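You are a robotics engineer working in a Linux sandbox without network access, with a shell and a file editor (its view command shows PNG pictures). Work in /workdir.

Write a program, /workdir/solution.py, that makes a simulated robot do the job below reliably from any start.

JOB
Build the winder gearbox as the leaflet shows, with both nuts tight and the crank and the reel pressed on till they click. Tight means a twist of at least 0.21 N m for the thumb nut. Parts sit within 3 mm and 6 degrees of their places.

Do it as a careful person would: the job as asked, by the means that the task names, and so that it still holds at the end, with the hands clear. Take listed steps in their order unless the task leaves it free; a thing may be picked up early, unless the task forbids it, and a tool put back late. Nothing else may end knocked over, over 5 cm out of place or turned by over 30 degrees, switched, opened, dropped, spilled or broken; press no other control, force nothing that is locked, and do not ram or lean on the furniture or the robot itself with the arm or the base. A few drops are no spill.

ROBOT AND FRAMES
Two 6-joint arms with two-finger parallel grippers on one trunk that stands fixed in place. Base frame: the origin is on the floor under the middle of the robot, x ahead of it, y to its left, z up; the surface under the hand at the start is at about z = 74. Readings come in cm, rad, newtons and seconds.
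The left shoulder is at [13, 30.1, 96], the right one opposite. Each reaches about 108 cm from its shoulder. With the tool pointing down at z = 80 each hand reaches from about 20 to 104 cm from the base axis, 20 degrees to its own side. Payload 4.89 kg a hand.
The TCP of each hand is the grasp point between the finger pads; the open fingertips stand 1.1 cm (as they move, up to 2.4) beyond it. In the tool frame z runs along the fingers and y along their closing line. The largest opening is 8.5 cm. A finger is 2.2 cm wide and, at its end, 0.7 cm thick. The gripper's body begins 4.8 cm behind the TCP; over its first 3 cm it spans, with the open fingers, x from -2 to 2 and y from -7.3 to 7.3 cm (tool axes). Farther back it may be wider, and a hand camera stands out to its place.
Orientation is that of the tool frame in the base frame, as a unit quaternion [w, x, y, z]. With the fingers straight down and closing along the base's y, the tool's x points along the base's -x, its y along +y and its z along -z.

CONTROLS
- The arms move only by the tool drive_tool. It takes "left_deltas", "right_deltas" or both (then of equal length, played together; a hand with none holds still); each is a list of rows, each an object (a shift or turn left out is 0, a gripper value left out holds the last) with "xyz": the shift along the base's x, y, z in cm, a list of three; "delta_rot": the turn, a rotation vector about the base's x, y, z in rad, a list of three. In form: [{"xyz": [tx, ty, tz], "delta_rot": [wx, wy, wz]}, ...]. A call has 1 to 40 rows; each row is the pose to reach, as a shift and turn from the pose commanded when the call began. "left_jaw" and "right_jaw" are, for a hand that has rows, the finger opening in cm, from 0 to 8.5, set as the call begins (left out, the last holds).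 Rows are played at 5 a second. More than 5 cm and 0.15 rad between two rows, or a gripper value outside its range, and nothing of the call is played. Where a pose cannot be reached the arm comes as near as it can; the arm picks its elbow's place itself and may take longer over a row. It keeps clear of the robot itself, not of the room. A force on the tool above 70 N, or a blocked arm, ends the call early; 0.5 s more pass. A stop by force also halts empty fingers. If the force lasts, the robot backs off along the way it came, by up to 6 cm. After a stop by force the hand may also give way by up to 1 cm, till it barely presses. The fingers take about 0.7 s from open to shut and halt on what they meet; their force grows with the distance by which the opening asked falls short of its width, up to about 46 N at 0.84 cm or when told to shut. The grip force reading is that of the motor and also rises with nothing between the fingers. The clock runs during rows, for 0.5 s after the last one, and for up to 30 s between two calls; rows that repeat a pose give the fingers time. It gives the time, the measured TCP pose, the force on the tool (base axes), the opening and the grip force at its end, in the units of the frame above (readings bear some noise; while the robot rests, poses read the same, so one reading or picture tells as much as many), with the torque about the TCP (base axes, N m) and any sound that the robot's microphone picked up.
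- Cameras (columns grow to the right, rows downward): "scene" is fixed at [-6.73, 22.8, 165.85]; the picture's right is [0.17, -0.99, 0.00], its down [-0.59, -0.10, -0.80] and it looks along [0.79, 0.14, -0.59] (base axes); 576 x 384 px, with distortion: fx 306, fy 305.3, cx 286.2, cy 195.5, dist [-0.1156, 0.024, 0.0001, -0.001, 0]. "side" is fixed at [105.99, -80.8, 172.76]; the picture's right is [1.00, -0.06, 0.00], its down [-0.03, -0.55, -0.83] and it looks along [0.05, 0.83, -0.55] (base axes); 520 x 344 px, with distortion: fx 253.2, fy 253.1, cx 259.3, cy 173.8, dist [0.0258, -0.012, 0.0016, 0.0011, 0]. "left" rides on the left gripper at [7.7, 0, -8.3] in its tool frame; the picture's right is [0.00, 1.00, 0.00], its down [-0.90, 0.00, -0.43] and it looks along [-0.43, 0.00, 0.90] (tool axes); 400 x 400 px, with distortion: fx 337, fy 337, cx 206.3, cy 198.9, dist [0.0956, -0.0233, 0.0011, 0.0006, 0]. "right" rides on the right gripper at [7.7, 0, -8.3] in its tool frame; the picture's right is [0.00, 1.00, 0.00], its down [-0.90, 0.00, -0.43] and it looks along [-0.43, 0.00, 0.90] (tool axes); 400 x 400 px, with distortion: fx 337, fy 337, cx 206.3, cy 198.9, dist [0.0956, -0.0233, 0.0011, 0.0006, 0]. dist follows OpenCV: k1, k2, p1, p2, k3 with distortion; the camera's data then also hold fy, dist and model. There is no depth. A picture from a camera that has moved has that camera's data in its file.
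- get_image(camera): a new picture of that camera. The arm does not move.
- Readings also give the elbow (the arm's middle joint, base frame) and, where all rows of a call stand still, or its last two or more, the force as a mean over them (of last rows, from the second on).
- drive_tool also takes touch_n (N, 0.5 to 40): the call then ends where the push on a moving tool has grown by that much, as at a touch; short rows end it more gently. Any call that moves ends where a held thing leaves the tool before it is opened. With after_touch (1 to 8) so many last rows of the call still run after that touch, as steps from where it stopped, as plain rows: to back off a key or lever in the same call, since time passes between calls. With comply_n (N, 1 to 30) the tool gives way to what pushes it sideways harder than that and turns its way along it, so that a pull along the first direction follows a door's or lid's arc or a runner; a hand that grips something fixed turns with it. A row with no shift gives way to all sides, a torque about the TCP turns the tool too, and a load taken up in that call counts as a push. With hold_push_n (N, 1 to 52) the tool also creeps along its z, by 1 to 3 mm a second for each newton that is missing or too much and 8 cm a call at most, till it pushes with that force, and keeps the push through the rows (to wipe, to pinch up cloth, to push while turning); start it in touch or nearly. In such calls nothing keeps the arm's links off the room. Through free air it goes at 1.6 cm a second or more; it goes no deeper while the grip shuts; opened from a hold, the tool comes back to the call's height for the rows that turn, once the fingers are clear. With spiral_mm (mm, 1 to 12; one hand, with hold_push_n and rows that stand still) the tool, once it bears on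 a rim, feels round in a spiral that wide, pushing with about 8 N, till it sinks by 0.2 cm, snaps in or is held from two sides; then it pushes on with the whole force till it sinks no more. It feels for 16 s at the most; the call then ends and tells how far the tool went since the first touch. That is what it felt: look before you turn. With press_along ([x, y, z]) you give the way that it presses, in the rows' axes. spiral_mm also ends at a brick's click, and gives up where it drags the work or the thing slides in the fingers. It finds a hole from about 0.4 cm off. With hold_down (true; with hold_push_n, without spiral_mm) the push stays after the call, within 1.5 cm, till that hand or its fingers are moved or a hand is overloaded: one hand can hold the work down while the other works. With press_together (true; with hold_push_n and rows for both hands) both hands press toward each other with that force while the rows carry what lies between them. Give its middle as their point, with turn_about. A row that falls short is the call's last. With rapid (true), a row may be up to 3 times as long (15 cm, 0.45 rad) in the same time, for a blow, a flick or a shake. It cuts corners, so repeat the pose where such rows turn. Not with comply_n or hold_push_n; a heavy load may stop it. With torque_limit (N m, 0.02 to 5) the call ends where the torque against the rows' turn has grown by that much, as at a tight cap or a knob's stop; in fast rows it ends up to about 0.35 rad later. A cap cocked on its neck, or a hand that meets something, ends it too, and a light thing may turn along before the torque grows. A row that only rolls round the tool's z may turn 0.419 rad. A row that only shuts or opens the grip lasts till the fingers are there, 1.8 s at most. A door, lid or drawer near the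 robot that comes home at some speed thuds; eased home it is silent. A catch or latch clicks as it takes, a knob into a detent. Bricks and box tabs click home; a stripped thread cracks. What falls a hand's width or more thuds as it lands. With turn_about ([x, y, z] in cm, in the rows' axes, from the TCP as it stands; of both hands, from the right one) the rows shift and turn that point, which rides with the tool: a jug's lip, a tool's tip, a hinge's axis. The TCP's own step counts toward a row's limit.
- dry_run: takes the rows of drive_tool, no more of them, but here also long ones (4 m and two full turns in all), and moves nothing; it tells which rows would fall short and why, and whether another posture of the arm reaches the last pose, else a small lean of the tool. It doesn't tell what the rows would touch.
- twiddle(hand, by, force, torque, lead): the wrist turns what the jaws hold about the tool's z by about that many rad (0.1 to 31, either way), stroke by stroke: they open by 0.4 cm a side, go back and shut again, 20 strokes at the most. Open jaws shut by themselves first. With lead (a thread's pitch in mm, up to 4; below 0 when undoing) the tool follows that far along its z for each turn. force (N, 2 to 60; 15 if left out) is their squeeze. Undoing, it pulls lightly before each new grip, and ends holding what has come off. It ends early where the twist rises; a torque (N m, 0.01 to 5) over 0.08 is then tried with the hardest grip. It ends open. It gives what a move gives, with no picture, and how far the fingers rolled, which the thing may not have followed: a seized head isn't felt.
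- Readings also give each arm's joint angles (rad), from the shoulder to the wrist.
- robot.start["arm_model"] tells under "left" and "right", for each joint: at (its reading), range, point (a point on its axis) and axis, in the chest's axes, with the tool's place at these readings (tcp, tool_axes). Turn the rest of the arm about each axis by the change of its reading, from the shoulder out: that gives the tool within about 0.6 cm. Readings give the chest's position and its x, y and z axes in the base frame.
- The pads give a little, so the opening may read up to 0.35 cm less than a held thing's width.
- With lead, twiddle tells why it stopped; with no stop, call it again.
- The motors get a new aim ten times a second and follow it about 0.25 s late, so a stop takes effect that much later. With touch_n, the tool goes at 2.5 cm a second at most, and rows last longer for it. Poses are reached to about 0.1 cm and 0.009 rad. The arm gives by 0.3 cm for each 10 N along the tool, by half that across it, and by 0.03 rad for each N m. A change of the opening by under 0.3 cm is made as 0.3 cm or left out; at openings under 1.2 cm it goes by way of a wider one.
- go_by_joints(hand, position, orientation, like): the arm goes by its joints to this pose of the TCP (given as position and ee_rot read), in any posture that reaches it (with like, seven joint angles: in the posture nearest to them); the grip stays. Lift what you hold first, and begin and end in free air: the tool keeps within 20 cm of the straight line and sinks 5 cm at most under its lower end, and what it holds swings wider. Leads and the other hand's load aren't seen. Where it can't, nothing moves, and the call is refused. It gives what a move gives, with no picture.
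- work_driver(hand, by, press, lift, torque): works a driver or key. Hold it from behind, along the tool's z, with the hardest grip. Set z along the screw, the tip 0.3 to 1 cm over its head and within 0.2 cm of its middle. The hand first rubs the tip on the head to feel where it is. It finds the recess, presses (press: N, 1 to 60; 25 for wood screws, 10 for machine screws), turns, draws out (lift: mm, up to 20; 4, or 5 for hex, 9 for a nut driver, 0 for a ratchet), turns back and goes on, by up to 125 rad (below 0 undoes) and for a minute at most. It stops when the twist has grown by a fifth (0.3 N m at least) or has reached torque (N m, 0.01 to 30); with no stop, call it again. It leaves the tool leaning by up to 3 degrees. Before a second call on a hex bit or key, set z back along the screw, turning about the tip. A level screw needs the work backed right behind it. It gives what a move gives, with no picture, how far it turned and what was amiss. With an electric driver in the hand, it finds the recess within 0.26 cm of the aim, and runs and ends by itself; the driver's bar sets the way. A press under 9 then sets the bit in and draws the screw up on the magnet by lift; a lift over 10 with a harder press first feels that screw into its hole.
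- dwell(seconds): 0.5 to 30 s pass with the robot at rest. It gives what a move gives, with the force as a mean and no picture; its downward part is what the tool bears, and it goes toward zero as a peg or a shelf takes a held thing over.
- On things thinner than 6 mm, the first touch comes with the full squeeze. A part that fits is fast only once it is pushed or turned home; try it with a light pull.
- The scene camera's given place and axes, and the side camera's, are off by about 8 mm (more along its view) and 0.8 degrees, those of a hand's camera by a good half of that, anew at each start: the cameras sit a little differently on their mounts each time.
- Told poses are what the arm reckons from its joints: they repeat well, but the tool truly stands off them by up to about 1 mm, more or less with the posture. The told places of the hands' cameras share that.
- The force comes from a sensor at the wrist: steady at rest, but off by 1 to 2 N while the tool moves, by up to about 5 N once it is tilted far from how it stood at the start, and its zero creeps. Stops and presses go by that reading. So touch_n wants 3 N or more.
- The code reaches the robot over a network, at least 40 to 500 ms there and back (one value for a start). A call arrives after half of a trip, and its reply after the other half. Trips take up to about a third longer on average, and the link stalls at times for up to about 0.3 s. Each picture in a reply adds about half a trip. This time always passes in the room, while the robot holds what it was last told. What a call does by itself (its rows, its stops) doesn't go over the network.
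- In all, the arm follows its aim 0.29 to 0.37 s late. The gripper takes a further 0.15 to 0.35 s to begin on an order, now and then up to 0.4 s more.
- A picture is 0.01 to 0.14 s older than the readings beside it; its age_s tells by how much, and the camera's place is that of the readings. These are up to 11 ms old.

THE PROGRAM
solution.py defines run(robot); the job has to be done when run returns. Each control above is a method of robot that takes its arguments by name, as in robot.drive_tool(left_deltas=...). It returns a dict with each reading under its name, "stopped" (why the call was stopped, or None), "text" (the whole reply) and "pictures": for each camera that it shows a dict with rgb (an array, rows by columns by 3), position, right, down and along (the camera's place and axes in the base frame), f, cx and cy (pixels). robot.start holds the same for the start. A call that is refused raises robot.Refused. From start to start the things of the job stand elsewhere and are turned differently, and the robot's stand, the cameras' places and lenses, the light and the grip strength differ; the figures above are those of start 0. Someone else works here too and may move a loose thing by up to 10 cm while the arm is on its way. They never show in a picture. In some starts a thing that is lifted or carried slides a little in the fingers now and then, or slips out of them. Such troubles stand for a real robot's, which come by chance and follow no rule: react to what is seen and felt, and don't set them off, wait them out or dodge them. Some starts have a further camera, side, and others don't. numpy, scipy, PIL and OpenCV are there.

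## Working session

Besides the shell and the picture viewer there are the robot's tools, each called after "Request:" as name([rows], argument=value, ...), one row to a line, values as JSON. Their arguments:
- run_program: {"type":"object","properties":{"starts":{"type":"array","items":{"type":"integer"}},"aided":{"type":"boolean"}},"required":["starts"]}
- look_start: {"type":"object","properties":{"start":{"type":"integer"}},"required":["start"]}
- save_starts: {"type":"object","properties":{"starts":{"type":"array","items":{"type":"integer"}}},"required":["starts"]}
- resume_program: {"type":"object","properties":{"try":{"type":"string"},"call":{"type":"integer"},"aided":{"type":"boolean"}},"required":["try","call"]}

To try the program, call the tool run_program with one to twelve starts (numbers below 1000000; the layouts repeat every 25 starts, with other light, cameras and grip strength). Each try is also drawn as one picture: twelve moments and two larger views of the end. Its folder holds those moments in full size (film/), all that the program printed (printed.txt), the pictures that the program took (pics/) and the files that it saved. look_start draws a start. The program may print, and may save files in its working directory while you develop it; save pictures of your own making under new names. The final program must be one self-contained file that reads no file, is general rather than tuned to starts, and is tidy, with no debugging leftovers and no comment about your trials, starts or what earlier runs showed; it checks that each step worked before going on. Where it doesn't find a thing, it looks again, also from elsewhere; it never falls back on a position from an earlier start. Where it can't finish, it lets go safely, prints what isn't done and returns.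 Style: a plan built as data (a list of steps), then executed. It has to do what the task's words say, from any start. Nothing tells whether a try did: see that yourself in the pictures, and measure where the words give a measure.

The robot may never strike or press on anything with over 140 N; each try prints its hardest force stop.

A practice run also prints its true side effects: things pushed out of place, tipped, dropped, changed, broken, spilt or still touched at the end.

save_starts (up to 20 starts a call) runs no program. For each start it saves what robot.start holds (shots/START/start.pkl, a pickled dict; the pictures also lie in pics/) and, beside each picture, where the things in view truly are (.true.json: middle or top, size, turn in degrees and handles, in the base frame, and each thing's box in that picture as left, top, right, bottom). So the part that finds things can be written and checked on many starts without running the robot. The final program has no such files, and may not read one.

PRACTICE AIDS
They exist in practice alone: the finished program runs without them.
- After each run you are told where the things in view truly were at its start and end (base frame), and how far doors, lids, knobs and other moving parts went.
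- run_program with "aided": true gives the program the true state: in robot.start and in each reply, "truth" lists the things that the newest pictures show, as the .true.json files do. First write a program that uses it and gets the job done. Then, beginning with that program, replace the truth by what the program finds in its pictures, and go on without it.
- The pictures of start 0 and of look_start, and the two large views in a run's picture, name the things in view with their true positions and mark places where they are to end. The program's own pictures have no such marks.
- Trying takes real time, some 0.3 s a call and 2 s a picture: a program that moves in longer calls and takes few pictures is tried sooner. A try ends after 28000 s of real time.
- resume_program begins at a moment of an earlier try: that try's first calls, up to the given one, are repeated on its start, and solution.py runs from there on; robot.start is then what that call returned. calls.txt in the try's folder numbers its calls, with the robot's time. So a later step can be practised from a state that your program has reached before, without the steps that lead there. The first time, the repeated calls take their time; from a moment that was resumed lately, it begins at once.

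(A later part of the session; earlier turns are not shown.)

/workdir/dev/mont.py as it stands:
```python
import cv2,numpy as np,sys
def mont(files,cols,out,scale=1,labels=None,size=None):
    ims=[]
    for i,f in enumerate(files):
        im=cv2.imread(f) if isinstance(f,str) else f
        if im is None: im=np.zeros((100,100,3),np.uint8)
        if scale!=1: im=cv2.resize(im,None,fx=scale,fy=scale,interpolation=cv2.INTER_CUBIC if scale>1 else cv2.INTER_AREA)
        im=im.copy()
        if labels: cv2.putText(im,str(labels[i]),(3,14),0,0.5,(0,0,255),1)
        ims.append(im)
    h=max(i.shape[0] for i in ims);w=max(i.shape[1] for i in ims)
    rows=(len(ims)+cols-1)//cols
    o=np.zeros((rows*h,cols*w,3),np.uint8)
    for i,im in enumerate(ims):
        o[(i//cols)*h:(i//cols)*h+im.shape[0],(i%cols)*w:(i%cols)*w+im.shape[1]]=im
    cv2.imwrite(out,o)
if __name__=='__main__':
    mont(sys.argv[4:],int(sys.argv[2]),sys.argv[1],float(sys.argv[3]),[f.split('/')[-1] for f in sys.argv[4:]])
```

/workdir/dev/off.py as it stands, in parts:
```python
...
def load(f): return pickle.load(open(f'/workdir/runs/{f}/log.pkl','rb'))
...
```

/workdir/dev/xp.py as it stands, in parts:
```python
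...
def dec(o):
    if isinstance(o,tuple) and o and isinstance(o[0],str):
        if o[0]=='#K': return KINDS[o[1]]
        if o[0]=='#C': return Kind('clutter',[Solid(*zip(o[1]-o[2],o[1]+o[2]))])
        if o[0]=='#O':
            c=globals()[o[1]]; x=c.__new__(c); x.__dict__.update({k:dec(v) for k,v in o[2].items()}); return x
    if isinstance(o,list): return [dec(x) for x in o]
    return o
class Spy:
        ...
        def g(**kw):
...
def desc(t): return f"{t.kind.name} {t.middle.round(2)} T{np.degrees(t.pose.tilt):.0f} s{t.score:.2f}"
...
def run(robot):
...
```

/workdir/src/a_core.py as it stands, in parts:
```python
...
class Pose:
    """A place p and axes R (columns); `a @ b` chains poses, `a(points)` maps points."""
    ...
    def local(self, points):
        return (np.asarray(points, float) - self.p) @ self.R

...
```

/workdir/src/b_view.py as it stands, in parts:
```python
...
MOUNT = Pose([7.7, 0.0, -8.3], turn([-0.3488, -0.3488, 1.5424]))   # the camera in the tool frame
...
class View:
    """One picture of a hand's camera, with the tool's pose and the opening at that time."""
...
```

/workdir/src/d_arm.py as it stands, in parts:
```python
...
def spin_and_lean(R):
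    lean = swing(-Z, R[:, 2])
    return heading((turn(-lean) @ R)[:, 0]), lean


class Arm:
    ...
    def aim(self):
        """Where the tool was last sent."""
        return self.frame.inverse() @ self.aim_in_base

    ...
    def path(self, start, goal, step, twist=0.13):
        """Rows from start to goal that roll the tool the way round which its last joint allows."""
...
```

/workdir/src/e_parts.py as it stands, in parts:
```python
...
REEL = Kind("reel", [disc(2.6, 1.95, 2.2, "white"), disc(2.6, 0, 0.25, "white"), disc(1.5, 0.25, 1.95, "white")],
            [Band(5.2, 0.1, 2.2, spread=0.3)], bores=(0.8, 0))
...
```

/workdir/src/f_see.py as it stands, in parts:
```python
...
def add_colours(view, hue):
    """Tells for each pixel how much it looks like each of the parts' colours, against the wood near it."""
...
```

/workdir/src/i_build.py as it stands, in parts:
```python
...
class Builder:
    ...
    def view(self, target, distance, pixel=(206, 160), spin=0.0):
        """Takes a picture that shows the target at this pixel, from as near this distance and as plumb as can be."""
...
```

Request:
run_program(starts=[0,1,2,3,4,5,6,7], aided=true)

```text
start 0: the program ran to its end; ended at 1195 s after 472 calls; force stops 0; side effects: none; picture: runs/015_start0/film.png
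truly, at the start (base frame, cm): crank gear middle [81.2, 56.6, 77.5], turned 162.0 degrees; short spacer middle [57.5, 10.5, 75.5], turned -35.0 degrees; long spacer middle [64.8, 16.8, 76.0], turned 104.0 degrees; double gear middle [87.9, 47.6, 76.0], turned -70.0 degrees; double gear middle [100.2, 58.7, 75.7], turned -79.0 degrees; reel gear middle [73.3, 51.1, 76.5], turned -157.0 degrees; short spacer middle [55.2, 8.6, 75.5], turned -20.0 degrees; metal pillar middle [60.7, 15.7, 76.5], turned -59.0 degrees; metal pillar middle [54.2, 4.9, 75.5], turned 18.0 degrees; acrylic cover middle [81.0, 27.9, 76.5], turned -135.0 degrees; thumb nut middle [52.9, 32.2, 75.2], turned 38.0 degrees; thumb nut middle [54.5, 20.6, 75.7], turned 120.0 degrees; crank middle [45.3, 22.0, 75.9], turned 105.0 degrees; take-up reel middle [89.2, 25.8, 75.8], turned 49.0 degrees; address label middle [52.5, -3.7, 81.5], turned -135.0 degrees; label feeder middle [55.9, -7.1, 77.7], turned -135.0 degrees
truly, at the end (base frame, cm): steel axle middle [73.8, 37.8, 78.3], turned -120.0 degrees; crank gear middle [76.5, 40.4, 79.5], turned -161.0 degrees; double gear middle [73.8, 37.8, 78.0], turned -47.0 degrees; double gear middle [71.2, 35.0, 79.0], turned -33.0 degrees; reel gear middle [68.5, 32.4, 80.5], turned -135.0 degrees; metal pillar middle [80.4, 44.3, 78.5], turned 2.0 degrees; acrylic cover middle [72.5, 36.4, 80.4], turned -135.0 degrees; thumb nut middle [64.5, 28.5, 81.4], turned 174.0 degrees; crank middle [75.6, 39.4, 82.6], turned -134.0 degrees; take-up reel middle [68.5, 32.4, 82.2], turned 99.0 degrees; gearbox base middle [72.5, 36.4, 78.6], turned -135.0 degrees; gearbox kit board middle [75.3, 33.6, 75.1], turned -135.0 degrees; address label middle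 [52.5, -3.7, 81.5], turned -135.0 degrees; label feeder middle [55.9, -7.1, 77.7], turned -135.0 degrees; gearbox leaflet middle [106.3, 15.1, 87.3], turned -131.0 degrees
all done 1194

start 1: the program ran to its end; ended at 1193 s after 457 calls; force stops 1, the hardest at 90 N; side effects: none; picture: runs/015_start1/film.png
truly, at the start (base frame, cm): crank gear middle [90.3, 62.1, 76.9], turned -117.0 degrees; short spacer middle [48.9, 5.1, 75.5], turned -121.0 degrees; double gear middle [75.9, 48.8, 75.7], turned -26.0 degrees; double gear middle [94.2, 42.6, 76.0], turned 3.0 degrees; reel gear middle [84.9, 55.5, 76.5], turned 117.0 degrees; short spacer middle [52.6, 17.7, 75.5], turned -75.0 degrees; metal pillar middle [43.1, 11.0, 76.5], turned 122.0 degrees; metal pillar middle [56.2, 16.5, 76.5], turned -125.0 degrees; acrylic cover middle [81.0, 20.9, 76.5], turned -135.0 degrees; thumb nut middle [57.3, 25.7, 75.7], turned 29.0 degrees; thumb nut middle [54.6, -0.4, 75.7], turned 141.0 degrees; crank middle [44.2, 17.4, 75.4], turned -147.0 degrees; take-up reel middle [61.7, 1.8, 76.1], turned 138.0 degrees; address label middle [52.5, -10.8, 81.5], turned -135.0 degrees; label feeder middle [55.9, -14.2, 77.7], turned -135.0 degrees; gearbox base middle [72.5, 29.3, 78.6], turned -135.0 degrees
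truly, at the end (base frame, cm): steel axle middle [74.3, 30.8, 78.5], turned -92.0 degrees; crank gear middle [77.0, 33.5, 79.9], turned -105.0 degrees; double gear middle [74.3, 30.8, 78.2], turned 13.0 degrees; double gear middle [71.5, 28.1, 79.2], turned 32.0 degrees; reel gear middle [68.8, 25.4, 80.7], turned 143.0 degrees; metal pillar middle [64.9, 21.7, 78.6], turned -160.0 degrees; acrylic cover middle [72.9, 29.4, 80.6], turned -136.0 degrees; thumb nut middle [80.9, 37.3, 81.8], turned 57.0 degrees; thumb nut middle [64.8, 21.7, 81.5], turned -161.0 degrees; crank middle [75.9, 32.4, 82.9], turned -134.0 degrees; take-up reel middle [68.8, 25.4, 82.3], turned -158.0 degrees; gearbox base middle [72.9, 29.5, 78.8], turned -136.0 degrees; gearbox kit board middle [75.3, 26.5, 75.1], turned -135.0 degrees; address label middle [52.5, -10.8, 81.5], turned -135.0 degrees; label feeder middle [55.9, -14.2, 77.7], turned -135.0 degrees; gearbox leaflet middle [102.7, 3.5, 87.3], turned -138.0 degrees
reel at x = +5.7 cm: a move was cut short: stopped in row 7 (left hand): the force on the tool passed its limit at 90 N (the readings are from after the stop); the commanded pose is now the measured one; trying again
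all done 1193

start 2: the program ran to its end; ended at 895 s after 446 calls; force stops 0; side effects: none; picture: runs/015_start2/film.png
truly, at the start (base frame, cm): steel axle middle [97.2, -44.0, 77.5], turned -180.0 degrees; steel axle middle [93.2, -44.0, 77.5], turned -180.0 degrees; steel axle middle [89.2, -44.0, 77.5], turned -180.0 degrees; crank gear middle [93.4, -18.3, 76.9], turned -54.0 degrees; short spacer middle [55.7, -21.4, 75.5], turned 14.0 degrees; long spacer middle [73.0, -19.7, 75.0], turned 173.0 degrees; double gear middle [84.6, -21.4, 76.0], turned 8.0 degrees; double gear middle [102.6, -20.8, 76.0], turned -86.0 degrees; reel gear middle [104.9, -27.8, 76.5], turned -12.0 degrees; metal pillar middle [38.8, -25.4, 76.5], turned 35.0 degrees; metal pillar middle [45.6, -38.9, 76.5], turned 60.0 degrees; acrylic cover middle [72.0, -42.5, 76.5], turned -180.0 degrees; thumb nut middle [37.3, -29.9, 75.3], turned 52.0 degrees; thumb nut middle [53.4, -38.8, 75.7], turned -53.0 degrees; crank middle [48.0, -26.8, 75.9], turned 68.0 degrees; take-up reel middle [52.8, -52.8, 75.1], turned 147.0 degrees
truly, at the end (base frame, cm): crank gear middle [77.8, -30.4, 79.5], turned -93.0 degrees; short spacer middle [70.2, -30.5, 77.5], turned 11.0 degrees; long spacer middle [66.4, -30.5, 78.0], turned 93.0 degrees; double gear middle [74.0, -30.5, 78.0], turned 12.0 degrees; double gear middle [70.2, -30.5, 79.0], turned -99.0 degrees; reel gear middle [66.4, -30.5, 80.5], turned -2.0 degrees; metal pillar middle [60.8, -30.5, 78.5], turned 25.0 degrees; acrylic cover middle [72.1, -30.5, 80.4], turned 180.0 degrees; thumb nut middle [37.2, -29.9, 75.2], turned 46.0 degrees; thumb nut middle [83.2, -30.5, 81.4], turned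 -53.0 degrees; crank middle [48.1, -26.8, 75.9], turned 68.0 degrees; take-up reel middle [52.8, -52.8, 75.1], turned 147.0 degrees; address label middle [29.5, -44.8, 81.5], turned -180.0 degrees; label feeder middle [29.5, -49.6, 77.7], turned -180.0 degrees; gearbox base middle [72.0, -30.5, 78.6], turned 180.0 degrees; gearbox kit board middle [72.0, -34.5, 75.1], turned -180.0 degrees
thumb nut at x = +11.2 cm: the fingers closed to 0.00 cm, which is not the thumb nut; trying again
thumb nut at x = +11.2 cm: the fingers closed to 0.00 cm, which is not the thumb nut; trying again
thumb nut at x = +11.2 cm: the fingers closed to 0.00 cm, which is not the thumb nut; trying again
thumb nut at x = +11.2 cm: the fingers closed to 0.00 cm, which is not the thumb nut; trying again
thumb nut at x = +11.2 cm: the fingers closed to 0.00 cm, which is not the thumb nut; trying again
thumb nut at x = +11.2 cm: the fingers closed to 0.00 cm, which is not the thumb nut; trying again
thumb nut at x = +11.2 cm: the fingers closed to 0.00 cm, which is not the thumb nut; trying again
FAILED at 15 py.step=i; save(spy,b,i); spy.say('STEP',i,PLAN[i]); b.carry_out(PLAN[i])
                                                          ~~~~~~~~~~~^^^^^^^^^
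  File "solution.py", line 1514, in carry_out
    raise Trouble("too many attempts have failed")
<run_path>.Trouble: too many attempts have failed

start 3: the program ran to its end; ended at 1173 s after 468 calls; force stops 0; side effects: none; picture: runs/015_start3/film.png
truly, at the start (base frame, cm): steel axle middle [102.7, 40.4, 77.5], turned -135.0 degrees; steel axle middle [99.8, 37.6, 77.5], turned -135.0 degrees; steel axle middle [97.0, 34.8, 77.5], turned -135.0 degrees; crank gear middle [83.7, 40.7, 77.5], turned -77.0 degrees; double gear middle [90.5, 38.5, 76.0], turned 40.0 degrees; double gear middle [98.0, 53.6, 75.7], turned -42.0 degrees; reel gear middle [85.3, 58.7, 76.2], turned -2.0 degrees; short spacer middle [67.3, 34.4, 75.5], turned 17.0 degrees; metal pillar middle [53.3, 6.6, 76.5], turned 8.0 degrees; metal pillar middle [44.2, 6.1, 74.9], turned 132.0 degrees; acrylic cover middle [81.0, 20.9, 76.5], turned -135.0 degrees; thumb nut middle [59.3, 31.4, 75.2], turned -179.0 degrees; thumb nut middle [72.1, 38.5, 75.7], turned 10.0 degrees; crank middle [53.1, -2.3, 75.0], turned 10.0 degrees; take-up reel middle [70.9, 3.3, 76.1], turned 90.0 degrees; address label middle [52.5, -10.8, 81.5], turned -135.0 degrees
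truly, at the end (base frame, cm): crank gear middle [76.6, 33.4, 79.5], turned -49.0 degrees; double gear middle [73.9, 30.7, 78.0], turned 84.0 degrees; double gear middle [71.2, 28.0, 79.0], turned -22.0 degrees; reel gear middle [68.5, 25.3, 80.5], turned 23.0 degrees; acrylic cover middle [72.5, 29.4, 80.4], turned -135.0 degrees; thumb nut middle [64.5, 21.5, 81.4], turned -152.0 degrees; thumb nut middle [80.4, 37.3, 81.4], turned 94.0 degrees; crank middle [53.1, -2.3, 75.0], turned 10.0 degrees; take-up reel middle [70.9, 3.3, 76.1], turned 90.0 degrees; address label middle [52.5, -10.8, 81.5], turned -135.0 degrees; label feeder middle [55.9, -14.2, 77.7], turned -135.0 degrees; gearbox base middle [72.5, 29.4, 78.6], turned -135.0 degrees; gearbox kit board middle [75.3, 26.5, 75.1], turned -135.0 degrees; gearbox leaflet middle [93.5, 2.9, 87.3], turned -133.0 degrees
crank at x = -5.7 cm: the fingers cannot get at the crank; trying again
crank at x = -5.7 cm: the fingers cannot get at the crank; trying again
crank at x = -5.7 cm: the fingers cannot get at the crank; trying again
crank at x = -5.7 cm: the fingers cannot get at the crank; trying again
crank at x = -5.7 cm: the fingers cannot get at the crank; trying again
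crank at x = -5.7 cm: the fingers cannot get at the crank; trying again
crank at x = -5.7 cm: the fingers cannot get at the crank; trying again
FAILED at 16 py.step=i; save(spy,b,i); spy.say('STEP',i,PLAN[i]); b.carry_out(PLAN[i])
                                                          ~~~~~~~~~~~^^^^^^^^^
  File "solution.py", line 1514, in carry_out
    raise Trouble("too many attempts have failed")
<run_path>.Trouble: too many attempts have failed

start 4: the program ran to its end; ended at 1491 s after 566 calls; force stops 0; side effects: none; picture: runs/015_start4/film.png
truly, at the start (base frame, cm): steel axle middle [102.7, 40.4, 77.5], turned -135.0 degrees; steel axle middle [99.8, 37.6, 77.5], turned -135.0 degrees; steel axle middle [97.0, 34.8, 77.5], turned -135.0 degrees; steel axle middle [94.2, 32.0, 77.5], turned -135.0 degrees; crank gear middle [98.6, 49.8, 77.5], turned -19.0 degrees; short spacer middle [55.9, 17.2, 75.5], turned 95.0 degrees; long spacer middle [55.2, 1.0, 76.0], turned 94.0 degrees; double gear middle [92.8, 41.2, 76.0], turned -91.0 degrees; double gear middle [95.7, 56.1, 75.7], turned 36.0 degrees; reel gear middle [88.6, 49.3, 76.5], turned 118.0 degrees; short spacer middle [54.1, 20.7, 75.5], turned 118.0 degrees; metal pillar middle [63.5, 30.4, 76.5], turned 169.0 degrees; metal pillar middle [44.9, 9.5, 76.5], turned 89.0 degrees; acrylic cover middle [81.0, 20.9, 76.5], turned -135.0 degrees; thumb nut middle [67.9, 35.1, 75.7], turned -140.0 degrees; thumb nut middle [52.7, 12.8, 75.7], turned -173.0 degrees
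truly, at the end (base frame, cm): steel axle middle [73.8, 30.7, 78.3], turned -90.0 degrees; crank gear middle [76.5, 33.3, 79.5], turned 45.0 degrees; double gear middle [73.8, 30.7, 78.0], turned -61.0 degrees; double gear middle [71.2, 28.0, 79.0], turned 65.0 degrees; reel gear middle [68.5, 25.3, 80.5], turned 152.0 degrees; metal pillar middle [80.4, 37.3, 78.5], turned -135.0 degrees; metal pillar middle [64.6, 21.4, 78.5], turned 166.0 degrees; acrylic cover middle [72.5, 29.3, 80.4], turned -135.0 degrees; thumb nut middle [80.4, 37.3, 81.4], turned -70.0 degrees; thumb nut middle [64.6, 21.4, 81.4], turned -109.0 degrees; crank middle [75.5, 32.3, 82.6], turned -135.0 degrees; take-up reel middle [68.5, 25.3, 82.2], turned -52.0 degrees; gearbox base middle [72.5, 29.3, 78.6], turned -135.0 degrees; gearbox kit board middle [75.3, 26.5, 75.1], turned -135.0 degrees; address label middle [52.5, -10.8, 81.5], turned -135.0 degrees; label feeder middle [55.9, -14.2, 77.7], turned -135.0 degrees
crank gear at x = -5.7 cm: the crank gear does not go down onto its seat; trying again
crank at x = -5.7 cm: a move was cut short: stopped in row 2 (left hand): the held thing left the tool; the commanded pose is now the measured one; trying again
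crank at x = -5.7 cm: a move was cut short: stopped in row 2 (left hand): the held thing left the tool; the commanded pose is now the measured one; trying again
all done 1491

start 5: the program ran to its end; ended at 1213 s after 559 calls; force stops 0; side effects: none; picture: runs/015_start5/film.png
truly, at the start (base frame, cm): steel axle middle [99.8, 37.6, 77.5], turned -135.0 degrees; steel axle middle [97.0, 34.8, 77.5], turned -135.0 degrees; steel axle middle [94.2, 32.0, 77.5], turned -135.0 degrees; crank gear middle [93.2, 59.9, 76.9], turned 3.0 degrees; short spacer middle [54.6, 3.3, 75.5], turned 97.0 degrees; long spacer middle [46.2, 6.4, 75.0], turned 34.0 degrees; double gear middle [72.7, 45.2, 75.7], turned -173.0 degrees; double gear middle [99.8, 48.1, 76.0], turned 124.0 degrees; reel gear middle [80.1, 52.7, 76.3], turned 38.0 degrees; short spacer middle [44.2, 9.8, 75.5], turned -163.0 degrees; metal pillar middle [57.3, 30.2, 75.5], turned 81.0 degrees; metal pillar middle [61.1, 10.3, 76.5], turned 56.0 degrees; acrylic cover middle [81.0, 20.9, 76.5], turned -135.0 degrees; thumb nut middle [47.0, 19.5, 75.0], turned -73.0 degrees; thumb nut middle [52.0, 6.2, 75.7], turned -126.0 degrees; crank middle [56.5, 15.0, 75.9], turned -121.0 degrees
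truly, at the end (base frame, cm): steel axle middle [71.1, 28.0, 78.3], turned -90.0 degrees; steel axle middle [73.8, 30.7, 78.3], turned -90.0 degrees; steel axle middle [76.5, 33.4, 78.3], turned -91.0 degrees; crank gear middle [76.5, 33.4, 79.5], turned 26.0 degrees; short spacer middle [71.1, 28.0, 77.5], turned 172.0 degrees; long spacer middle [68.4, 25.3, 78.0], turned 38.0 degrees; double gear middle [73.8, 30.7, 78.0], turned -138.0 degrees; double gear middle [71.2, 28.0, 79.0], turned 153.0 degrees; reel gear middle [68.4, 25.3, 80.5], turned 69.0 degrees; short spacer middle [73.8, 30.7, 79.5], turned -94.0 degrees; metal pillar middle [80.4, 37.2, 78.5], turned 144.0 degrees; metal pillar middle [64.5, 21.5, 78.5], turned 111.0 degrees; acrylic cover middle [72.5, 29.4, 80.4], turned -135.0 degrees; thumb nut middle [47.0, 19.5, 75.0], turned -73.0 degrees; thumb nut middle [80.4, 37.3, 81.4], turned -64.0 degrees; crank middle [56.5, 15.0, 75.9], turned -121.0 degrees
double gear at x = -1.9 cm: the double gear does not go down onto its seat; trying again
FAILED at 15 .width)*g.tool.R[:,2]
    ~~~~~~~~~~~~^^^^^^
  File "solution.py", line 1359, in pick
    seen, views = self.find(step.kind)
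                  ~~~~~~~~~^^^^^^^^^^^
  File "solution.py", line 1352, in find
    raise LookupError(f"no {kind.name} is to be seen")
LookupError: no thumb nut is to be seen

start 6: the program ran to its end; ended at 1210 s after 444 calls; force stops 0; side effects: none; picture: runs/015_start6/film.png
truly, at the start (base frame, cm): steel axle middle [97.0, 34.8, 77.5], turned -135.0 degrees; steel axle middle [94.2, 32.0, 77.5], turned -135.0 degrees; crank gear middle [91.6, 40.4, 77.5], turned -58.0 degrees; short spacer middle [40.1, 10.3, 74.5], turned -109.0 degrees; long spacer middle [64.6, 34.9, 76.0], turned 136.0 degrees; double gear middle [68.9, 37.9, 76.0], turned -148.0 degrees; double gear middle [88.2, 49.6, 76.0], turned -58.0 degrees; reel gear middle [81.7, 55.2, 76.1], turned -152.0 degrees; short spacer middle [46.5, 19.3, 74.5], turned -86.0 degrees; metal pillar middle [50.9, 20.1, 76.5], turned -148.0 degrees; metal pillar middle [68.4, 16.5, 76.5], turned 39.0 degrees; acrylic cover middle [81.0, 20.9, 76.5], turned -135.0 degrees; thumb nut middle [54.9, 22.8, 75.7], turned -177.0 degrees; thumb nut middle [59.3, 5.8, 75.7], turned -148.0 degrees; crank middle [55.1, 0.0, 75.9], turned 93.0 degrees; take-up reel middle [71.8, -0.6, 75.6], turned -62.0 degrees
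truly, at the end (base frame, cm): steel axle middle [73.8, 30.7, 78.3], turned -89.0 degrees; crank gear middle [76.5, 33.4, 79.5], turned -41.0 degrees; double gear middle [73.7, 30.7, 78.0], turned -117.0 degrees; double gear middle [71.1, 27.9, 79.0], turned -38.0 degrees; reel gear middle [68.4, 25.3, 80.5], turned -133.0 degrees; metal pillar middle [64.5, 21.4, 78.5], turned -91.0 degrees; acrylic cover middle [72.4, 29.3, 80.4], turned -135.0 degrees; thumb nut middle [80.4, 37.2, 81.4], turned -134.0 degrees; thumb nut middle [64.5, 21.4, 81.4], turned -90.0 degrees; crank middle [75.3, 32.6, 82.6], turned -145.0 degrees; take-up reel middle [68.4, 25.3, 82.2], turned -6.0 degrees; gearbox base middle [72.4, 29.3, 78.6], turned -135.0 degrees; gearbox kit board middle [75.3, 26.5, 75.1], turned -135.0 degrees; address label middle [52.5, -10.8, 81.5], turned -135.0 degrees; label feeder middle [55.9, -14.2, 77.7], turned -135.0 degrees; gearbox leaflet middle [93.7, -4.2, 87.3], turned -137.0 degrees
all done 1210

start 7: the program ran to its end; ended at 1268 s after 475 calls; force stops 0; side effects: none; picture: runs/015_start7/film.png
truly, at the start (base frame, cm): steel axle middle [99.8, 37.6, 77.5], turned -135.0 degrees; steel axle middle [97.0, 34.8, 77.5], turned -135.0 degrees; steel axle middle [94.2, 32.0, 77.5], turned -135.0 degrees; crank gear middle [70.0, 38.3, 77.5], turned -82.0 degrees; short spacer middle [58.3, 5.7, 75.5], turned -161.0 degrees; long spacer middle [53.4, 4.0, 76.0], turned 120.0 degrees; double gear middle [77.4, 47.2, 76.0], turned 139.0 degrees; double gear middle [97.9, 44.1, 76.0], turned -164.0 degrees; reel gear middle [83.9, 51.6, 76.5], turned 100.0 degrees; short spacer middle [54.2, 8.8, 75.5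], turned 125.0 degrees; metal pillar middle [53.0, 22.1, 76.5], turned -110.0 degrees; metal pillar middle [62.8, 13.2, 76.5], turned 20.0 degrees; acrylic cover middle [81.0, 20.9, 76.5], turned -135.0 degrees; thumb nut middle [59.7, 29.1, 75.7], turned 109.0 degrees; thumb nut middle [44.5, 7.9, 75.1], turned 86.0 degrees; crank middle [51.0, 12.8, 75.9], turned -104.0 degrees
truly, at the end (base frame, cm): steel axle middle [71.2, 27.9, 78.3], turned -90.0 degrees; steel axle middle [73.8, 30.6, 78.3], turned -91.0 degrees; steel axle middle [76.5, 33.3, 78.3], turned -90.0 degrees; crank gear middle [76.6, 33.3, 79.5], turned -49.0 degrees; short spacer middle [71.1, 27.9, 77.5], turned -98.0 degrees; long spacer middle [68.4, 25.2, 78.0], turned -165.0 degrees; double gear middle [73.9, 30.6, 78.0], turned 163.0 degrees; double gear middle [71.2, 27.9, 79.0], turned -114.0 degrees; reel gear middle [68.4, 25.3, 80.5], turned 121.0 degrees; short spacer middle [73.9, 30.6, 79.5], turned -171.0 degrees; metal pillar middle [64.5, 21.3, 78.5], turned -65.0 degrees; metal pillar middle [80.4, 37.2, 78.5], turned 80.0 degrees; acrylic cover middle [72.5, 29.3, 80.4], turned -135.0 degrees; thumb nut middle [80.4, 37.2, 81.4], turned 130.0 degrees; thumb nut middle [64.6, 21.4, 81.4], turned 133.0 degrees; crank middle [75.6, 32.3, 82.6], turned -135.0 degrees
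double gear at x = +1.9 cm: the fingers closed to 0.00 cm, which is not the double gear; trying again
all done 1268
```

```bash
cd /workdir
grep -v "^.\{0,22\}survey" runs/015_start1/trace.txt | tail -32 | cut -c1-230
```

```text
[371 t1007 p90]   twiddle h-seat 0.32 xy [-0.02 -0.1 ] F[ 0.5 -0.2 -0.2] w4.11 | fingers rolled: 12.497 strokes: 5
[372 t1029 p90]   ! twiddle fingers rolled: 0.157 strokes: 2 stopped: the twist at the wrist rose to the torque asked for
[372 t1029 p90]   twiddle h-seat 0.33 xy [-0.06  0.11] F[0.6 0.4 0.1] w4.11 | fingers rolled: 0.157 strokes: 2 stopped: the twist at the wrist rose to the torque asked for
[376 t1033 p91]   left truth-est [-0.   -0.09 -0.05] T0
[376 t1033 p91] STEP 16 crank at x = -5.7 cm
[380 t1040 p93]   inspect crank [ 28.45 -11.41   0.58] T106 s0.82 -> crank [ 28.52 -11.48   0.42] T98 s0.78 truth-est [ 0.02 -0.11 -0.01] T98
[386 t1055 p94]   picked w2.16/2.2 pitch60 rest0 true0 tip[ 0.19 -0.28  1.24]
[397 t1076 p96]   inspect crank [25.96 -4.91  1.38] T1 s2.00 -> crank [25.96 -4.84  1.48] T0 s0.82 truth-est [-0.04 -0.03  0.03] T0
[403 t1090 p97]   picked w2.21/2.2 pitch0 rest0 true1 tip[ 0.01 -0.01  0.29]
[406 t1095 p98]   held truth-est [ 0.02 -0.07 -0.  ] T0
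[408 t1098 p98]   down h-seat 0.83 xy [0.01 0.1 ] F[ 0.8 -0.4  0.5] w2.21 | stopped in row 6 (left hand): the force on the tool changed by as much as was asked
[409 t1102 p98]   ! drive_tool the left tool went since the first touch: [0.0, 0.02, -0.68] stopped in row 3 (left hand): it sank and bears again, or is held from two sides
[409 t1102 p98]   spiral h-seat 0.14 xy [-0.02  0.09] F[1.3 0.  1.3] w2.21 | the left tool went since the first touch: [0.0, 0.02, -0.68] stopped in row 3 (left hand): it sank and bears again, or is held from two sides
[410 t1105 p98]   press h-seat 0.12 xy [-0.04  0.1 ] F[ 4.  -3.2 18.6] w2.21 | 
[414 t1110 p99]   left truth-est [-0.01  0.03  0.13] T0
[417 t1117 p99]   tips 30 0.010090286588468445 [ 5.74 -5.86 30.  ]
[421 t1125 p99]   ! drive_tool heard: snap
[421 t1125 p99]   tips 42 -0.09990971341153099 [ 7.08 -5.65 41.5 ]
[422 t1127 p99] STEP 17 reel at x = +5.7 cm
[424 t1130 p99]   ! drive_tool heard: thud stops so far: 1, the hardest at 90 N stopped in row 7 (left hand): the force on the tool passed its limit at 90 N (the readings are from after the stop)
[424 t1130 p99]   TROUBLE a move was cut short: stopped in row 7 (left hand): the force on the tool passed its limit at 90 N (the readings are from after the stop); the commanded pose is now the measured one [ 3.69  4.75 14.34] F[
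[430 t1138 p101]   inspect reel [27.05 12.08  1.1 ] T0 s0.92 -> reel [27.16 11.98  1.1 ] T0 s0.90 truth-est [ 0.   -0.02  0.  ] T0
[436 t1150 p102]   picked w5.15/5.2 pitch0 rest0 true1 tip[ 0.03 -0.    0.22]
[439 t1154 p103]   held truth-est [ 0.01 -0.01  0.01] T0
[441 t1158 p103]   down h-seat 1.12 xy [-0.04  0.01] F[0.3 0.3 0.6] w5.15 | stops so far: 1, the hardest at 90 N stopped in row 5 (left hand): the force on the tool changed by as much as was asked
[442 t1164 p103]   ! drive_tool the left tool went since the first touch: [0.22, 0.14, -0.85] stops so far: 1, the hardest at 90 N stopped in row 3 (left hand): it sank and bears again, or is held from two sides
[442 t1164 p103]   spiral h-seat 0.25 xy [-0.34  0.1 ] F[0.3 0.  1.2] w5.15 | the left tool went since the first touch: [0.22, 0.14, -0.85] stops so far: 1, the hardest at 90 N stopped in row 3 (left hand): it sank and bears again
[443 t1167 p103]   press h-seat 0.22 xy [-0.37  0.18] F[ 3.  -3.  19.8] w5.15 | stops so far: 1, the hardest at 90 N
[447 t1172 p104]   left truth-est [-0.3   0.18  0.2 ] T1
[451 t1181 p104]   tips 30 0.06227953133139863 [ 3.82 -2.96 30.1 ]
[455 t1189 p104]   ! drive_tool heard: snap stops so far: 1, the hardest at 90 N
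[455 t1189 p104]   tips 42 -0.06772046866859682 [ 4.11 -4.09 42.9 ]
```

```bash
cd /workdir; for s in 0 1 2 3 4 5 6 7; do echo "== $s"; grep -h "held\|left truth" runs/015_start$s/trace.txt | python3 -c "
import sys,re
for l in sys.stdin:
    m=re.search(r'(held|left) truth-est \[(.*?)\] T(\S+)',l)
    if not m: continue
    v=[float(x) for x in m.group(2).split()]
    if max(map(abs,v))>0.17 or float(m.group(3))>2: print(l.strip()[:100])
"; grep -h "TROUBLE\|  ! " runs/015_start$s/trace.txt | cut -c1-170 | uniq | head -12; done
```

```text
== 0
[72 t148 p21]   ! drive_tool the left tool went since the first touch: [-0.05, 0.0, -1.01] stopped in row 3 (left hand): it sank and bears again, or is held from two side
[89 t177 p24]   ! drive_tool the left tool went since the first touch: [-0.05, -0.03, -1.01] stopped in row 3 (left hand): it sank and bears again, or is held from two si
[185 t348 p47]   ! drive_tool the left tool went since the first touch: [-0.04, -0.02, -0.83] stopped in row 3 (left hand): it sank and bears again, or is held from two s
[223 t417 p55]   ! drive_tool the left tool went since the first touch: [0.04, -0.02, -0.82] stopped in row 3 (left hand): it sank and bears again, or is held from two si
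[264 t489 p65]   ! drive_tool the left tool went since the first touch: [-0.05, -0.11, -0.68] stopped in row 3 (left hand): it sank and bears again, or is held from two s
[364 t826 p88]   ! twiddle fingers rolled: 0.122 strokes: 2 stopped: the twist at the wrist rose to the torque asked for
[387 t1035 p93]   ! twiddle fingers rolled: 0.122 strokes: 2 stopped: the twist at the wrist rose to the torque asked for
[423 t1111 p101]   ! drive_tool the left tool went since the first touch: [-0.08, -0.13, 0.03] stopped in row 3 (left hand): it sank and bears again, or is held from two 
[424 t1114 p101]   ! drive_tool heard: snap
[470 t1191 p110]   ! drive_tool heard: snap
== 1
[447 t1172 p104]   left truth-est [-0.3   0.18  0.2 ] T1
[201 t384 p50]   ! drive_tool the left tool went since the first touch: [-0.32, -0.13, -0.23] stopped in row 3 (left hand): it sank and bears again, or is held from two s
[203 t390 p50]   ! drive_tool the left tool went since the first touch: [0.14, 0.12, -0.56] stopped in row 3 (left hand): it sank and bears again, or is held from two sid
[224 t430 p55]   ! drive_tool the left tool went since the first touch: [-0.25, -0.15, -0.85] stopped in row 3 (left hand): it sank and bears again, or is held from two s
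[284 t540 p70]   ! drive_tool the left tool went since the first touch: [-0.08, -0.06, 0.0] stopped in row 3 (left hand): it sank and bears again, or is held from two sid
[348 t809 p85]   ! twiddle fingers rolled: 0.157 strokes: 2 stopped: the twist at the wrist rose to the torque asked for
[372 t1029 p90]   ! twiddle fingers rolled: 0.157 strokes: 2 stopped: the twist at the wrist rose to the torque asked for
[409 t1102 p98]   ! drive_tool the left tool went since the first touch: [0.0, 0.02, -0.68] stopped in row 3 (left hand): it sank and bears again, or is held from two sid
[421 t1125 p99]   ! drive_tool heard: snap
[424 t1130 p99]   ! drive_tool heard: thud stops so far: 1, the hardest at 90 N stopped in row 7 (left hand): the force on the tool passed its limit at 90 N (the readings
[424 t1130 p99]   TROUBLE a move was cut short: stopped in row 7 (left hand): the force on the tool passed its limit at 90 N (the readings are from after the stop); the c
[442 t1164 p103]   ! drive_tool the left tool went since the first touch: [0.22, 0.14, -0.85] stops so far: 1, the hardest at 90 N stopped in row 3 (left hand): it sank a
[455 t1189 p104]   ! drive_tool heard: snap stops so far: 1, the hardest at 90 N
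== 2
[71 t144 p21]   held truth-est [-0.21 -0.01 -0.  ] T0
[40 t97 p15]   ! drive_tool the right tool went since the first touch: [0.0, 0.0, -0.96] stopped in row 3 (right hand): it sank and bears again, or is held from two sides
[57 t125 p18]   ! drive_tool the right tool went since the first touch: [-0.06, -0.15, -0.01] stopped in row 3 (right hand): it sank and bears again, or is held from two 
[74 t151 p21]   ! drive_tool the right tool went since the first touch: [-0.02, -0.04, -1.0] stopped in row 3 (right hand): it sank and bears again, or is held from two s
[91 t177 p24]   ! drive_tool the right tool went since the first touch: [0.01, -0.02, -0.97] stopped in row 3 (right hand): it sank and bears again, or is held from two s
[189 t334 p47]   ! drive_tool the right tool went since the first touch: [0.01, -0.1, -0.79] stopped in row 3 (right hand): it sank and bears again, or is held from two s
[321 t563 p78]   ! drive_tool the right tool went since the first touch: [-0.02, -0.06, -0.01] stopped in row 3 (right hand): it sank and bears again, or is held from two
[365 t792 p88]   ! twiddle fingers rolled: 0.314 strokes: 2 stopped: the twist at the wrist rose to the torque asked for
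[378 t810 p92]   TROUBLE the fingers closed to 0.00 cm, which is not the thumb nut [34.65  2.33  7.96] F[ 0.  -0.5  0.1] w0.00 | 
[389 t823 p95]   TROUBLE the fingers closed to 0.00 cm, which is not the thumb nut [34.63  2.35  8.29] F[ 0.  -0.2  0.6] w0.00 | 
[400 t837 p98]   TROUBLE the fingers closed to 0.00 cm, which is not the thumb nut [34.62  2.3   7.81] F[-0.1 -0.1  0.2] w0.00 | 
[411 t851 p101]   TROUBLE the fingers closed to 0.00 cm, which is not the thumb nut [34.32  2.56  8.37] F[ 0.  -0.4  0.3] w0.00 | 
[422 t864 p104]   TROUBLE the fingers closed to 0.00 cm, which is not the thumb nut [34.52  2.43  7.95] F[-0.1  0.1  0.3] w0.00 | 
== 3
[376 t664 p91]   held truth-est [-0.19 -0.05  0.01] T0
[415 t891 p99]   held truth-est [-0.2  -0.02  0.01] T0
[40 t103 p15]   ! drive_tool the left tool went since the first touch: [-0.2, -0.11, -0.03] stopped in row 3 (left hand): it sank and bears again, or is held from two sid
[89 t180 p24]   ! drive_tool the left tool went since the first touch: [-0.13, -0.16, -0.02] stopped in row 3 (left hand): it sank and bears again, or is held from two si
[187 t349 p47]   ! drive_tool the left tool went since the first touch: [-0.12, 0.02, -0.8] stopped in row 3 (left hand): it sank and bears again, or is held from two sid
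[224 t408 p55]   ! drive_tool the left tool went since the first touch: [0.02, 0.1, -0.83] stopped in row 3 (left hand): it sank and bears again, or is held from two side
[300 t536 p73]   ! drive_tool the left tool went since the first touch: [-0.08, -0.02, -0.01] stopped in row 3 (left hand): it sank and bears again, or is held from two s
[338 t608 p81]   ! drive_tool the left tool went since the first touch: [-0.04, -0.07, -0.01] stopped in row 3 (left hand): it sank and bears again, or is held from two s
[382 t840 p91]   ! twiddle fingers rolled: 0.14 strokes: 2 stopped: the twist at the wrist rose to the torque asked for
[421 t1067 p99]   ! twiddle fingers rolled: 0.14 strokes: 2 stopped: the twist at the wrist rose to the torque asked for
[429 t1078 p102]   TROUBLE the fingers cannot get at the crank [41.38 10.05  9.09] F[-0.3  1.   0.5] w8.53 | 
[435 t1091 p104]   TROUBLE the fingers cannot get at the crank [41.41 10.18  8.86] F[-0.3 -0.   1. ] w8.53 | 
[442 t1106 p106]   TROUBLE the fingers cannot get at the crank [41.42 10.24  8.87] F[-0.4  0.3  1.5] w8.53 | 
[448 t1120 p108]   TROUBLE the fingers cannot get at the crank [41.46 10.23  8.84] F[-0.3  0.8  0.6] w8.53 | 
== 4
[108 t216 p29]   held truth-est [-0.83 -0.   -1.17] T26
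[219 t466 p54]   held truth-est [ 0.22  0.02 -0.03] T0
[225 t477 p55]   left truth-est [ 0.18 -0.01 -0.01] T0
[256 t531 p62]   held truth-est [0.19 0.01 0.01] T1
[262 t542 p63]   left truth-est [ 0.2  -0.02 -0.01] T0
[296 t598 p72]   held truth-est [0.24 0.   0.  ] T0
[56 t131 p18]   ! drive_tool the left tool went since the first touch: [-0.26, -0.1, -0.01] stopped in row 3 (left hand): it sank and bears again, or is held from two sid
[73 t159 p21]   ! drive_tool the left tool went since the first touch: [-0.09, -0.03, -1.04] stopped in row 3 (left hand): it sank and bears again, or is held from two si
[90 t188 p24]   ! drive_tool the left tool went since the first touch: [-0.11, 0.0, -1.03] stopped in row 3 (left hand): it sank and bears again, or is held from two side
[115 t275 p29]   TROUBLE the crank gear does not go down onto its seat [-5.62  2.01  7.85] F[ 1.5 -3.2  6.8] w1.33 | the left tool went since the first touch: [0.84, -0.5
[299 t615 p72]   ! drive_tool the left tool went since the first touch: [-0.32, -0.13, -0.73] stopped in row 3 (left hand): it sank and bears again, or is held from two s
[319 t657 p77]   ! drive_tool the left tool went since the first touch: [-0.08, 0.01, 0.0] stopped in row 3 (left hand): it sank and bears again, or is held from two side
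[340 t703 p82]   ! drive_tool the left tool went since the first touch: [-0.05, 0.01, -0.01] stopped in row 3 (left hand): it sank and bears again, or is held from two si
[380 t772 p92]   ! drive_tool the left tool went since the first touch: [-0.03, 0.01, -0.6] stopped in row 3 (left hand): it sank and bears again, or is held from two sid
[384 t947 p92]   ! twiddle fingers rolled: 0.297 strokes: 2 stopped: the twist at the wrist rose to the torque asked for
[407 t1153 p97]   ! twiddle fingers rolled: 0.297 strokes: 2 stopped: the twist at the wrist rose to the torque asked for
[438 t1216 p104]   ! drive_tool stopped in row 2 (left hand): the held thing left the tool
[438 t1216 p104]   TROUBLE a move was cut short: stopped in row 2 (left hand): the held thing left the tool; the commanded pose is now the measured one [20.73 -4.94 11.17
== 5
[40 t99 p15]   ! drive_tool the left tool went since the first touch: [-0.18, -0.15, -0.02] stopped in row 3 (left hand): it sank and bears again, or is held from two sid
[57 t128 p18]   ! drive_tool the left tool went since the first touch: [-0.07, -0.17, -0.02] stopped in row 3 (left hand): it sank and bears again, or is held from two si
[74 t158 p21]   ! drive_tool the left tool went since the first touch: [-0.03, -0.14, -0.01] stopped in row 3 (left hand): it sank and bears again, or is held from two si
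[204 t377 p50]   ! drive_tool the left tool went since the first touch: [-0.33, -0.2, -0.34] stopped in row 3 (left hand): it sank and bears again, or is held from two si
[206 t384 p50]   ! drive_tool the left tool went since the first touch: [0.1, -0.05, 0.02] stopped in row 3 (left hand): it sank and bears again, or is held from two side
[208 t392 p50]   ! drive_tool the left tool went since the first touch: [-0.08, -0.04, -0.06] stopped in row 3 (left hand): it sank and bears again, or is held from two s
[208 t392 p50]   TROUBLE the double gear does not go down onto its seat [-1.5   0.06  6.06] F[-2.3  0.4  0.7] w3.16 | the left tool went since the first touch: [-0.08, -0
[376 t696 p86]   ! drive_tool the left tool went since the first touch: [-0.06, -0.02, -0.01] stopped in row 3 (left hand): it sank and bears again, or is held from two s
[413 t756 p94]   ! drive_tool the left tool went since the first touch: [-0.08, 0.03, -0.01] stopped in row 3 (left hand): it sank and bears again, or is held from two si
[457 t985 p104]   ! twiddle fingers rolled: 0.14 strokes: 2 stopped: the twist at the wrist rose to the torque asked for
== 6
[206 t408 p54]   held truth-est [-0.07  0.19  0.  ] T180
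[212 t418 p55]   left truth-est [-0.01  0.1  -0.  ] T180
[56 t137 p18]   ! drive_tool the left tool went since the first touch: [0.01, -0.11, -0.01] stopped in row 3 (left hand): it sank and bears again, or is held from two sid
[264 t523 p67]   ! drive_tool the left tool went since the first touch: [-0.07, 0.01, -0.01] stopped in row 3 (left hand): it sank and bears again, or is held from two si
[326 t652 p82]   ! drive_tool the left tool went since the first touch: [-0.07, 0.0, -0.61] stopped in row 3 (left hand): it sank and bears again, or is held from two sid
[330 t822 p82]   ! twiddle fingers rolled: 0.14 strokes: 2 stopped: the twist at the wrist rose to the torque asked for
[353 t1030 p87]   ! twiddle fingers rolled: 0.314 strokes: 2 stopped: the twist at the wrist rose to the torque asked for
[390 t1110 p95]   ! drive_tool the left tool went since the first touch: [-0.06, -0.12, -0.68] stopped in row 3 (left hand): it sank and bears again, or is held from two 
[403 t1136 p96]   ! drive_tool heard: snap
[439 t1203 p103]   ! drive_tool heard: snap
== 7
[86 t180 p24]   held truth-est [-0.19  0.11  0.02] T0
[286 t566 p78]   left truth-est [-0.2   0.01 -0.03] T0
[359 t698 p97]   held truth-est [-0.24  0.    0.05] T0
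[72 t158 p21]   ! drive_tool the left tool went since the first touch: [-0.12, -0.17, -0.02] head pan, tilt: [0.314, 0.82] stopped in row 3 (left hand): it sank and bears
[89 t192 p24]   ! drive_tool the left tool went since the first touch: [-0.18, -0.16, -0.02] head pan, tilt: [0.314, 0.82] stopped in row 3 (left hand): it sank and bears
[198 t378 p51]   TROUBLE the fingers closed to 0.00 cm, which is not the double gear [-28.14   7.38   3.58] F[-1.3 -0.4  0.3] w0.00 | head pan, tilt: [0.314, 0.82]
[241 t481 p67]   ! drive_tool the left tool went since the first touch: [-0.26, -0.11, -0.84] head pan, tilt: [0.314, 0.82] stopped in row 3 (left hand): it sank and bear
[282 t561 p77]   ! drive_tool the left tool went since the first touch: [-0.46, -0.19, -0.65] head pan, tilt: [0.314, 0.82] stopped in row 3 (left hand): it sank and bear
[322 t639 p87]   ! drive_tool the left tool went since the first touch: [-0.07, -0.04, -0.01] head pan, tilt: [0.314, 0.82] stopped in row 3 (left hand): it sank and bear
[362 t711 p97]   ! drive_tool the left tool went since the first touch: [0.0, -0.01, -0.01] head pan, tilt: [0.314, 0.82] stopped in row 3 (left hand): it sank and bears 
[366 t885 p97]   ! twiddle head pan, tilt: [0.314, 0.82] fingers rolled: 0.314 strokes: 2 stopped: the twist at the wrist rose to the torque asked for
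[402 t961 p105]   ! drive_tool the left tool went since the first touch: [-0.04, -0.06, -0.01] head pan, tilt: [0.314, 0.82] stopped in row 3 (left hand): it sank and bea
[406 t1132 p105]   ! twiddle head pan, tilt: [0.314, 0.82] fingers rolled: 0.14 strokes: 2 stopped: the twist at the wrist rose to the torque asked for
[442 t1203 p113]   ! drive_tool the left tool went since the first touch: [-0.04, 0.01, -0.63] head pan, tilt: [0.314, 0.82] stopped in row 3 (left hand): it sank and bea
[443 t1206 p113]   ! drive_tool head pan, tilt: [0.314, 0.82] heard: snap
```

```bash
cd /workdir; sed -n 418,427p runs/015_start1/calls.txt | cut -c1-600; ls runs/015_start1/film; cat > dev/lg.py <<'E'
import sys,glob,pickle,time;sys.path.insert(0,'/workdir/dev')
exec(open('/workdir/dev/off.py').read())
exec(open('/workdir/dev/xp.py').read())
np.set_printoptions(precision=2,suppress=True,linewidth=170)
def pic_view(l,colours=True):
    pic=dict(l['pic']); pic['rgb']=cv2.imdecode(pic['rgb'],1); b=l['b']
    v=View(pic,l['jaw'],dec(b['frame']) if b else Pose(),dec(b['mount']) if b else MOUNT)
    if b and b['hue'] is not None and colours: add_colours(v,b['hue'])
    return v
def bench_of(l): return dec(l['b']['bench'])
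def grip_of(l): return dec(l['b']['grip'])
def truth_of(l,name=None):
    f=dec(l['b']['frame']); return [(t['name'],f.local(t['centre']),t.get('tilt'),t) for t in l['truth'] if name in(None,t['name'])]
class R0:
    def __init__(s,st): s.start=pickle.load(open(f'/workdir/shots/{st%25}/start.pkl','rb'))
def builder_of(run,i):
    s=pickle.load(open(f'/workdir/runs/{run}/state_{i}.pkl','rb')); b=Builder.__new__(Builder); b.__dict__.update({k:dec(v) for k,v in s['b'].items()}); b.arm.reply=R0(int(run.split('start')[1])).start; return b
E
cat > /tmp/t.py <<'E'
exec(open('/workdir/dev/lg.py').read())
b=builder_of('015_start1',17); print(b.arm.aim.p,b.arm.aim.R)
def mv(*g,**k): print('move',[x.p for x in g],k,[np.degrees(spin_and_lean(x.R)[0]) for x in g]); b.arm.aim_in_base=b.arm.frame@g[-1]
b.move=mv; b.look=lambda:None
t=[t for t in b.bench.loose if t.kind is REEL][0]; b.view(t.middle,20,(106,170))
print([desc(t) for t in b.bench.fitted[-3:]])
E
python3 /tmp/t.py
```

```text
418 1118.8 s drive_tool
419 1120.7 s drive_tool
420 1122.0 s drive_tool
421 1125.2 s drive_tool
422 1126.7 s drive_tool
423 1127.8 s drive_tool
424 1129.8 s drive_tool
425 1131.0 s drive_tool
426 1132.2 s drive_tool
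427 1135.3 s drive_tool
00_0s.png
01_41s.png
02_94s.png
03_140s.png
04_201s.png
05_281s.png
06_351s.png
07_484s.png
08_684s.png
09_955s.png
10_1061s.png
11_1193s.png
[-5.7   0.01 11.82] [[ 1.    0.   -0.01]
 [ 0.   -1.    0.01]
 [-0.01 -0.01 -1.  ]]
move [array([-5.7 ,  0.01, 13.22])] {'settle': 0} [np.float64(0.2736485525554701)]
move [array([21.71, 12.13, 13.22]), array([21.71, 12.13, 13.22]), array([21.71, 12.13, 10.22])] {'jaw': 8.5, 'settle': 2} [np.float64(-80.71187231009631), np.float64(-80.71187231009631), np.float64(-80.71187231009631)]
['thumb nut [-11.2    0.     6.45] T0 s1.00', 'thumb nut [11.2   0.    6.45] T0 s1.00', 'crank [-4.35  0.    7.57] T0 s1.00']
```

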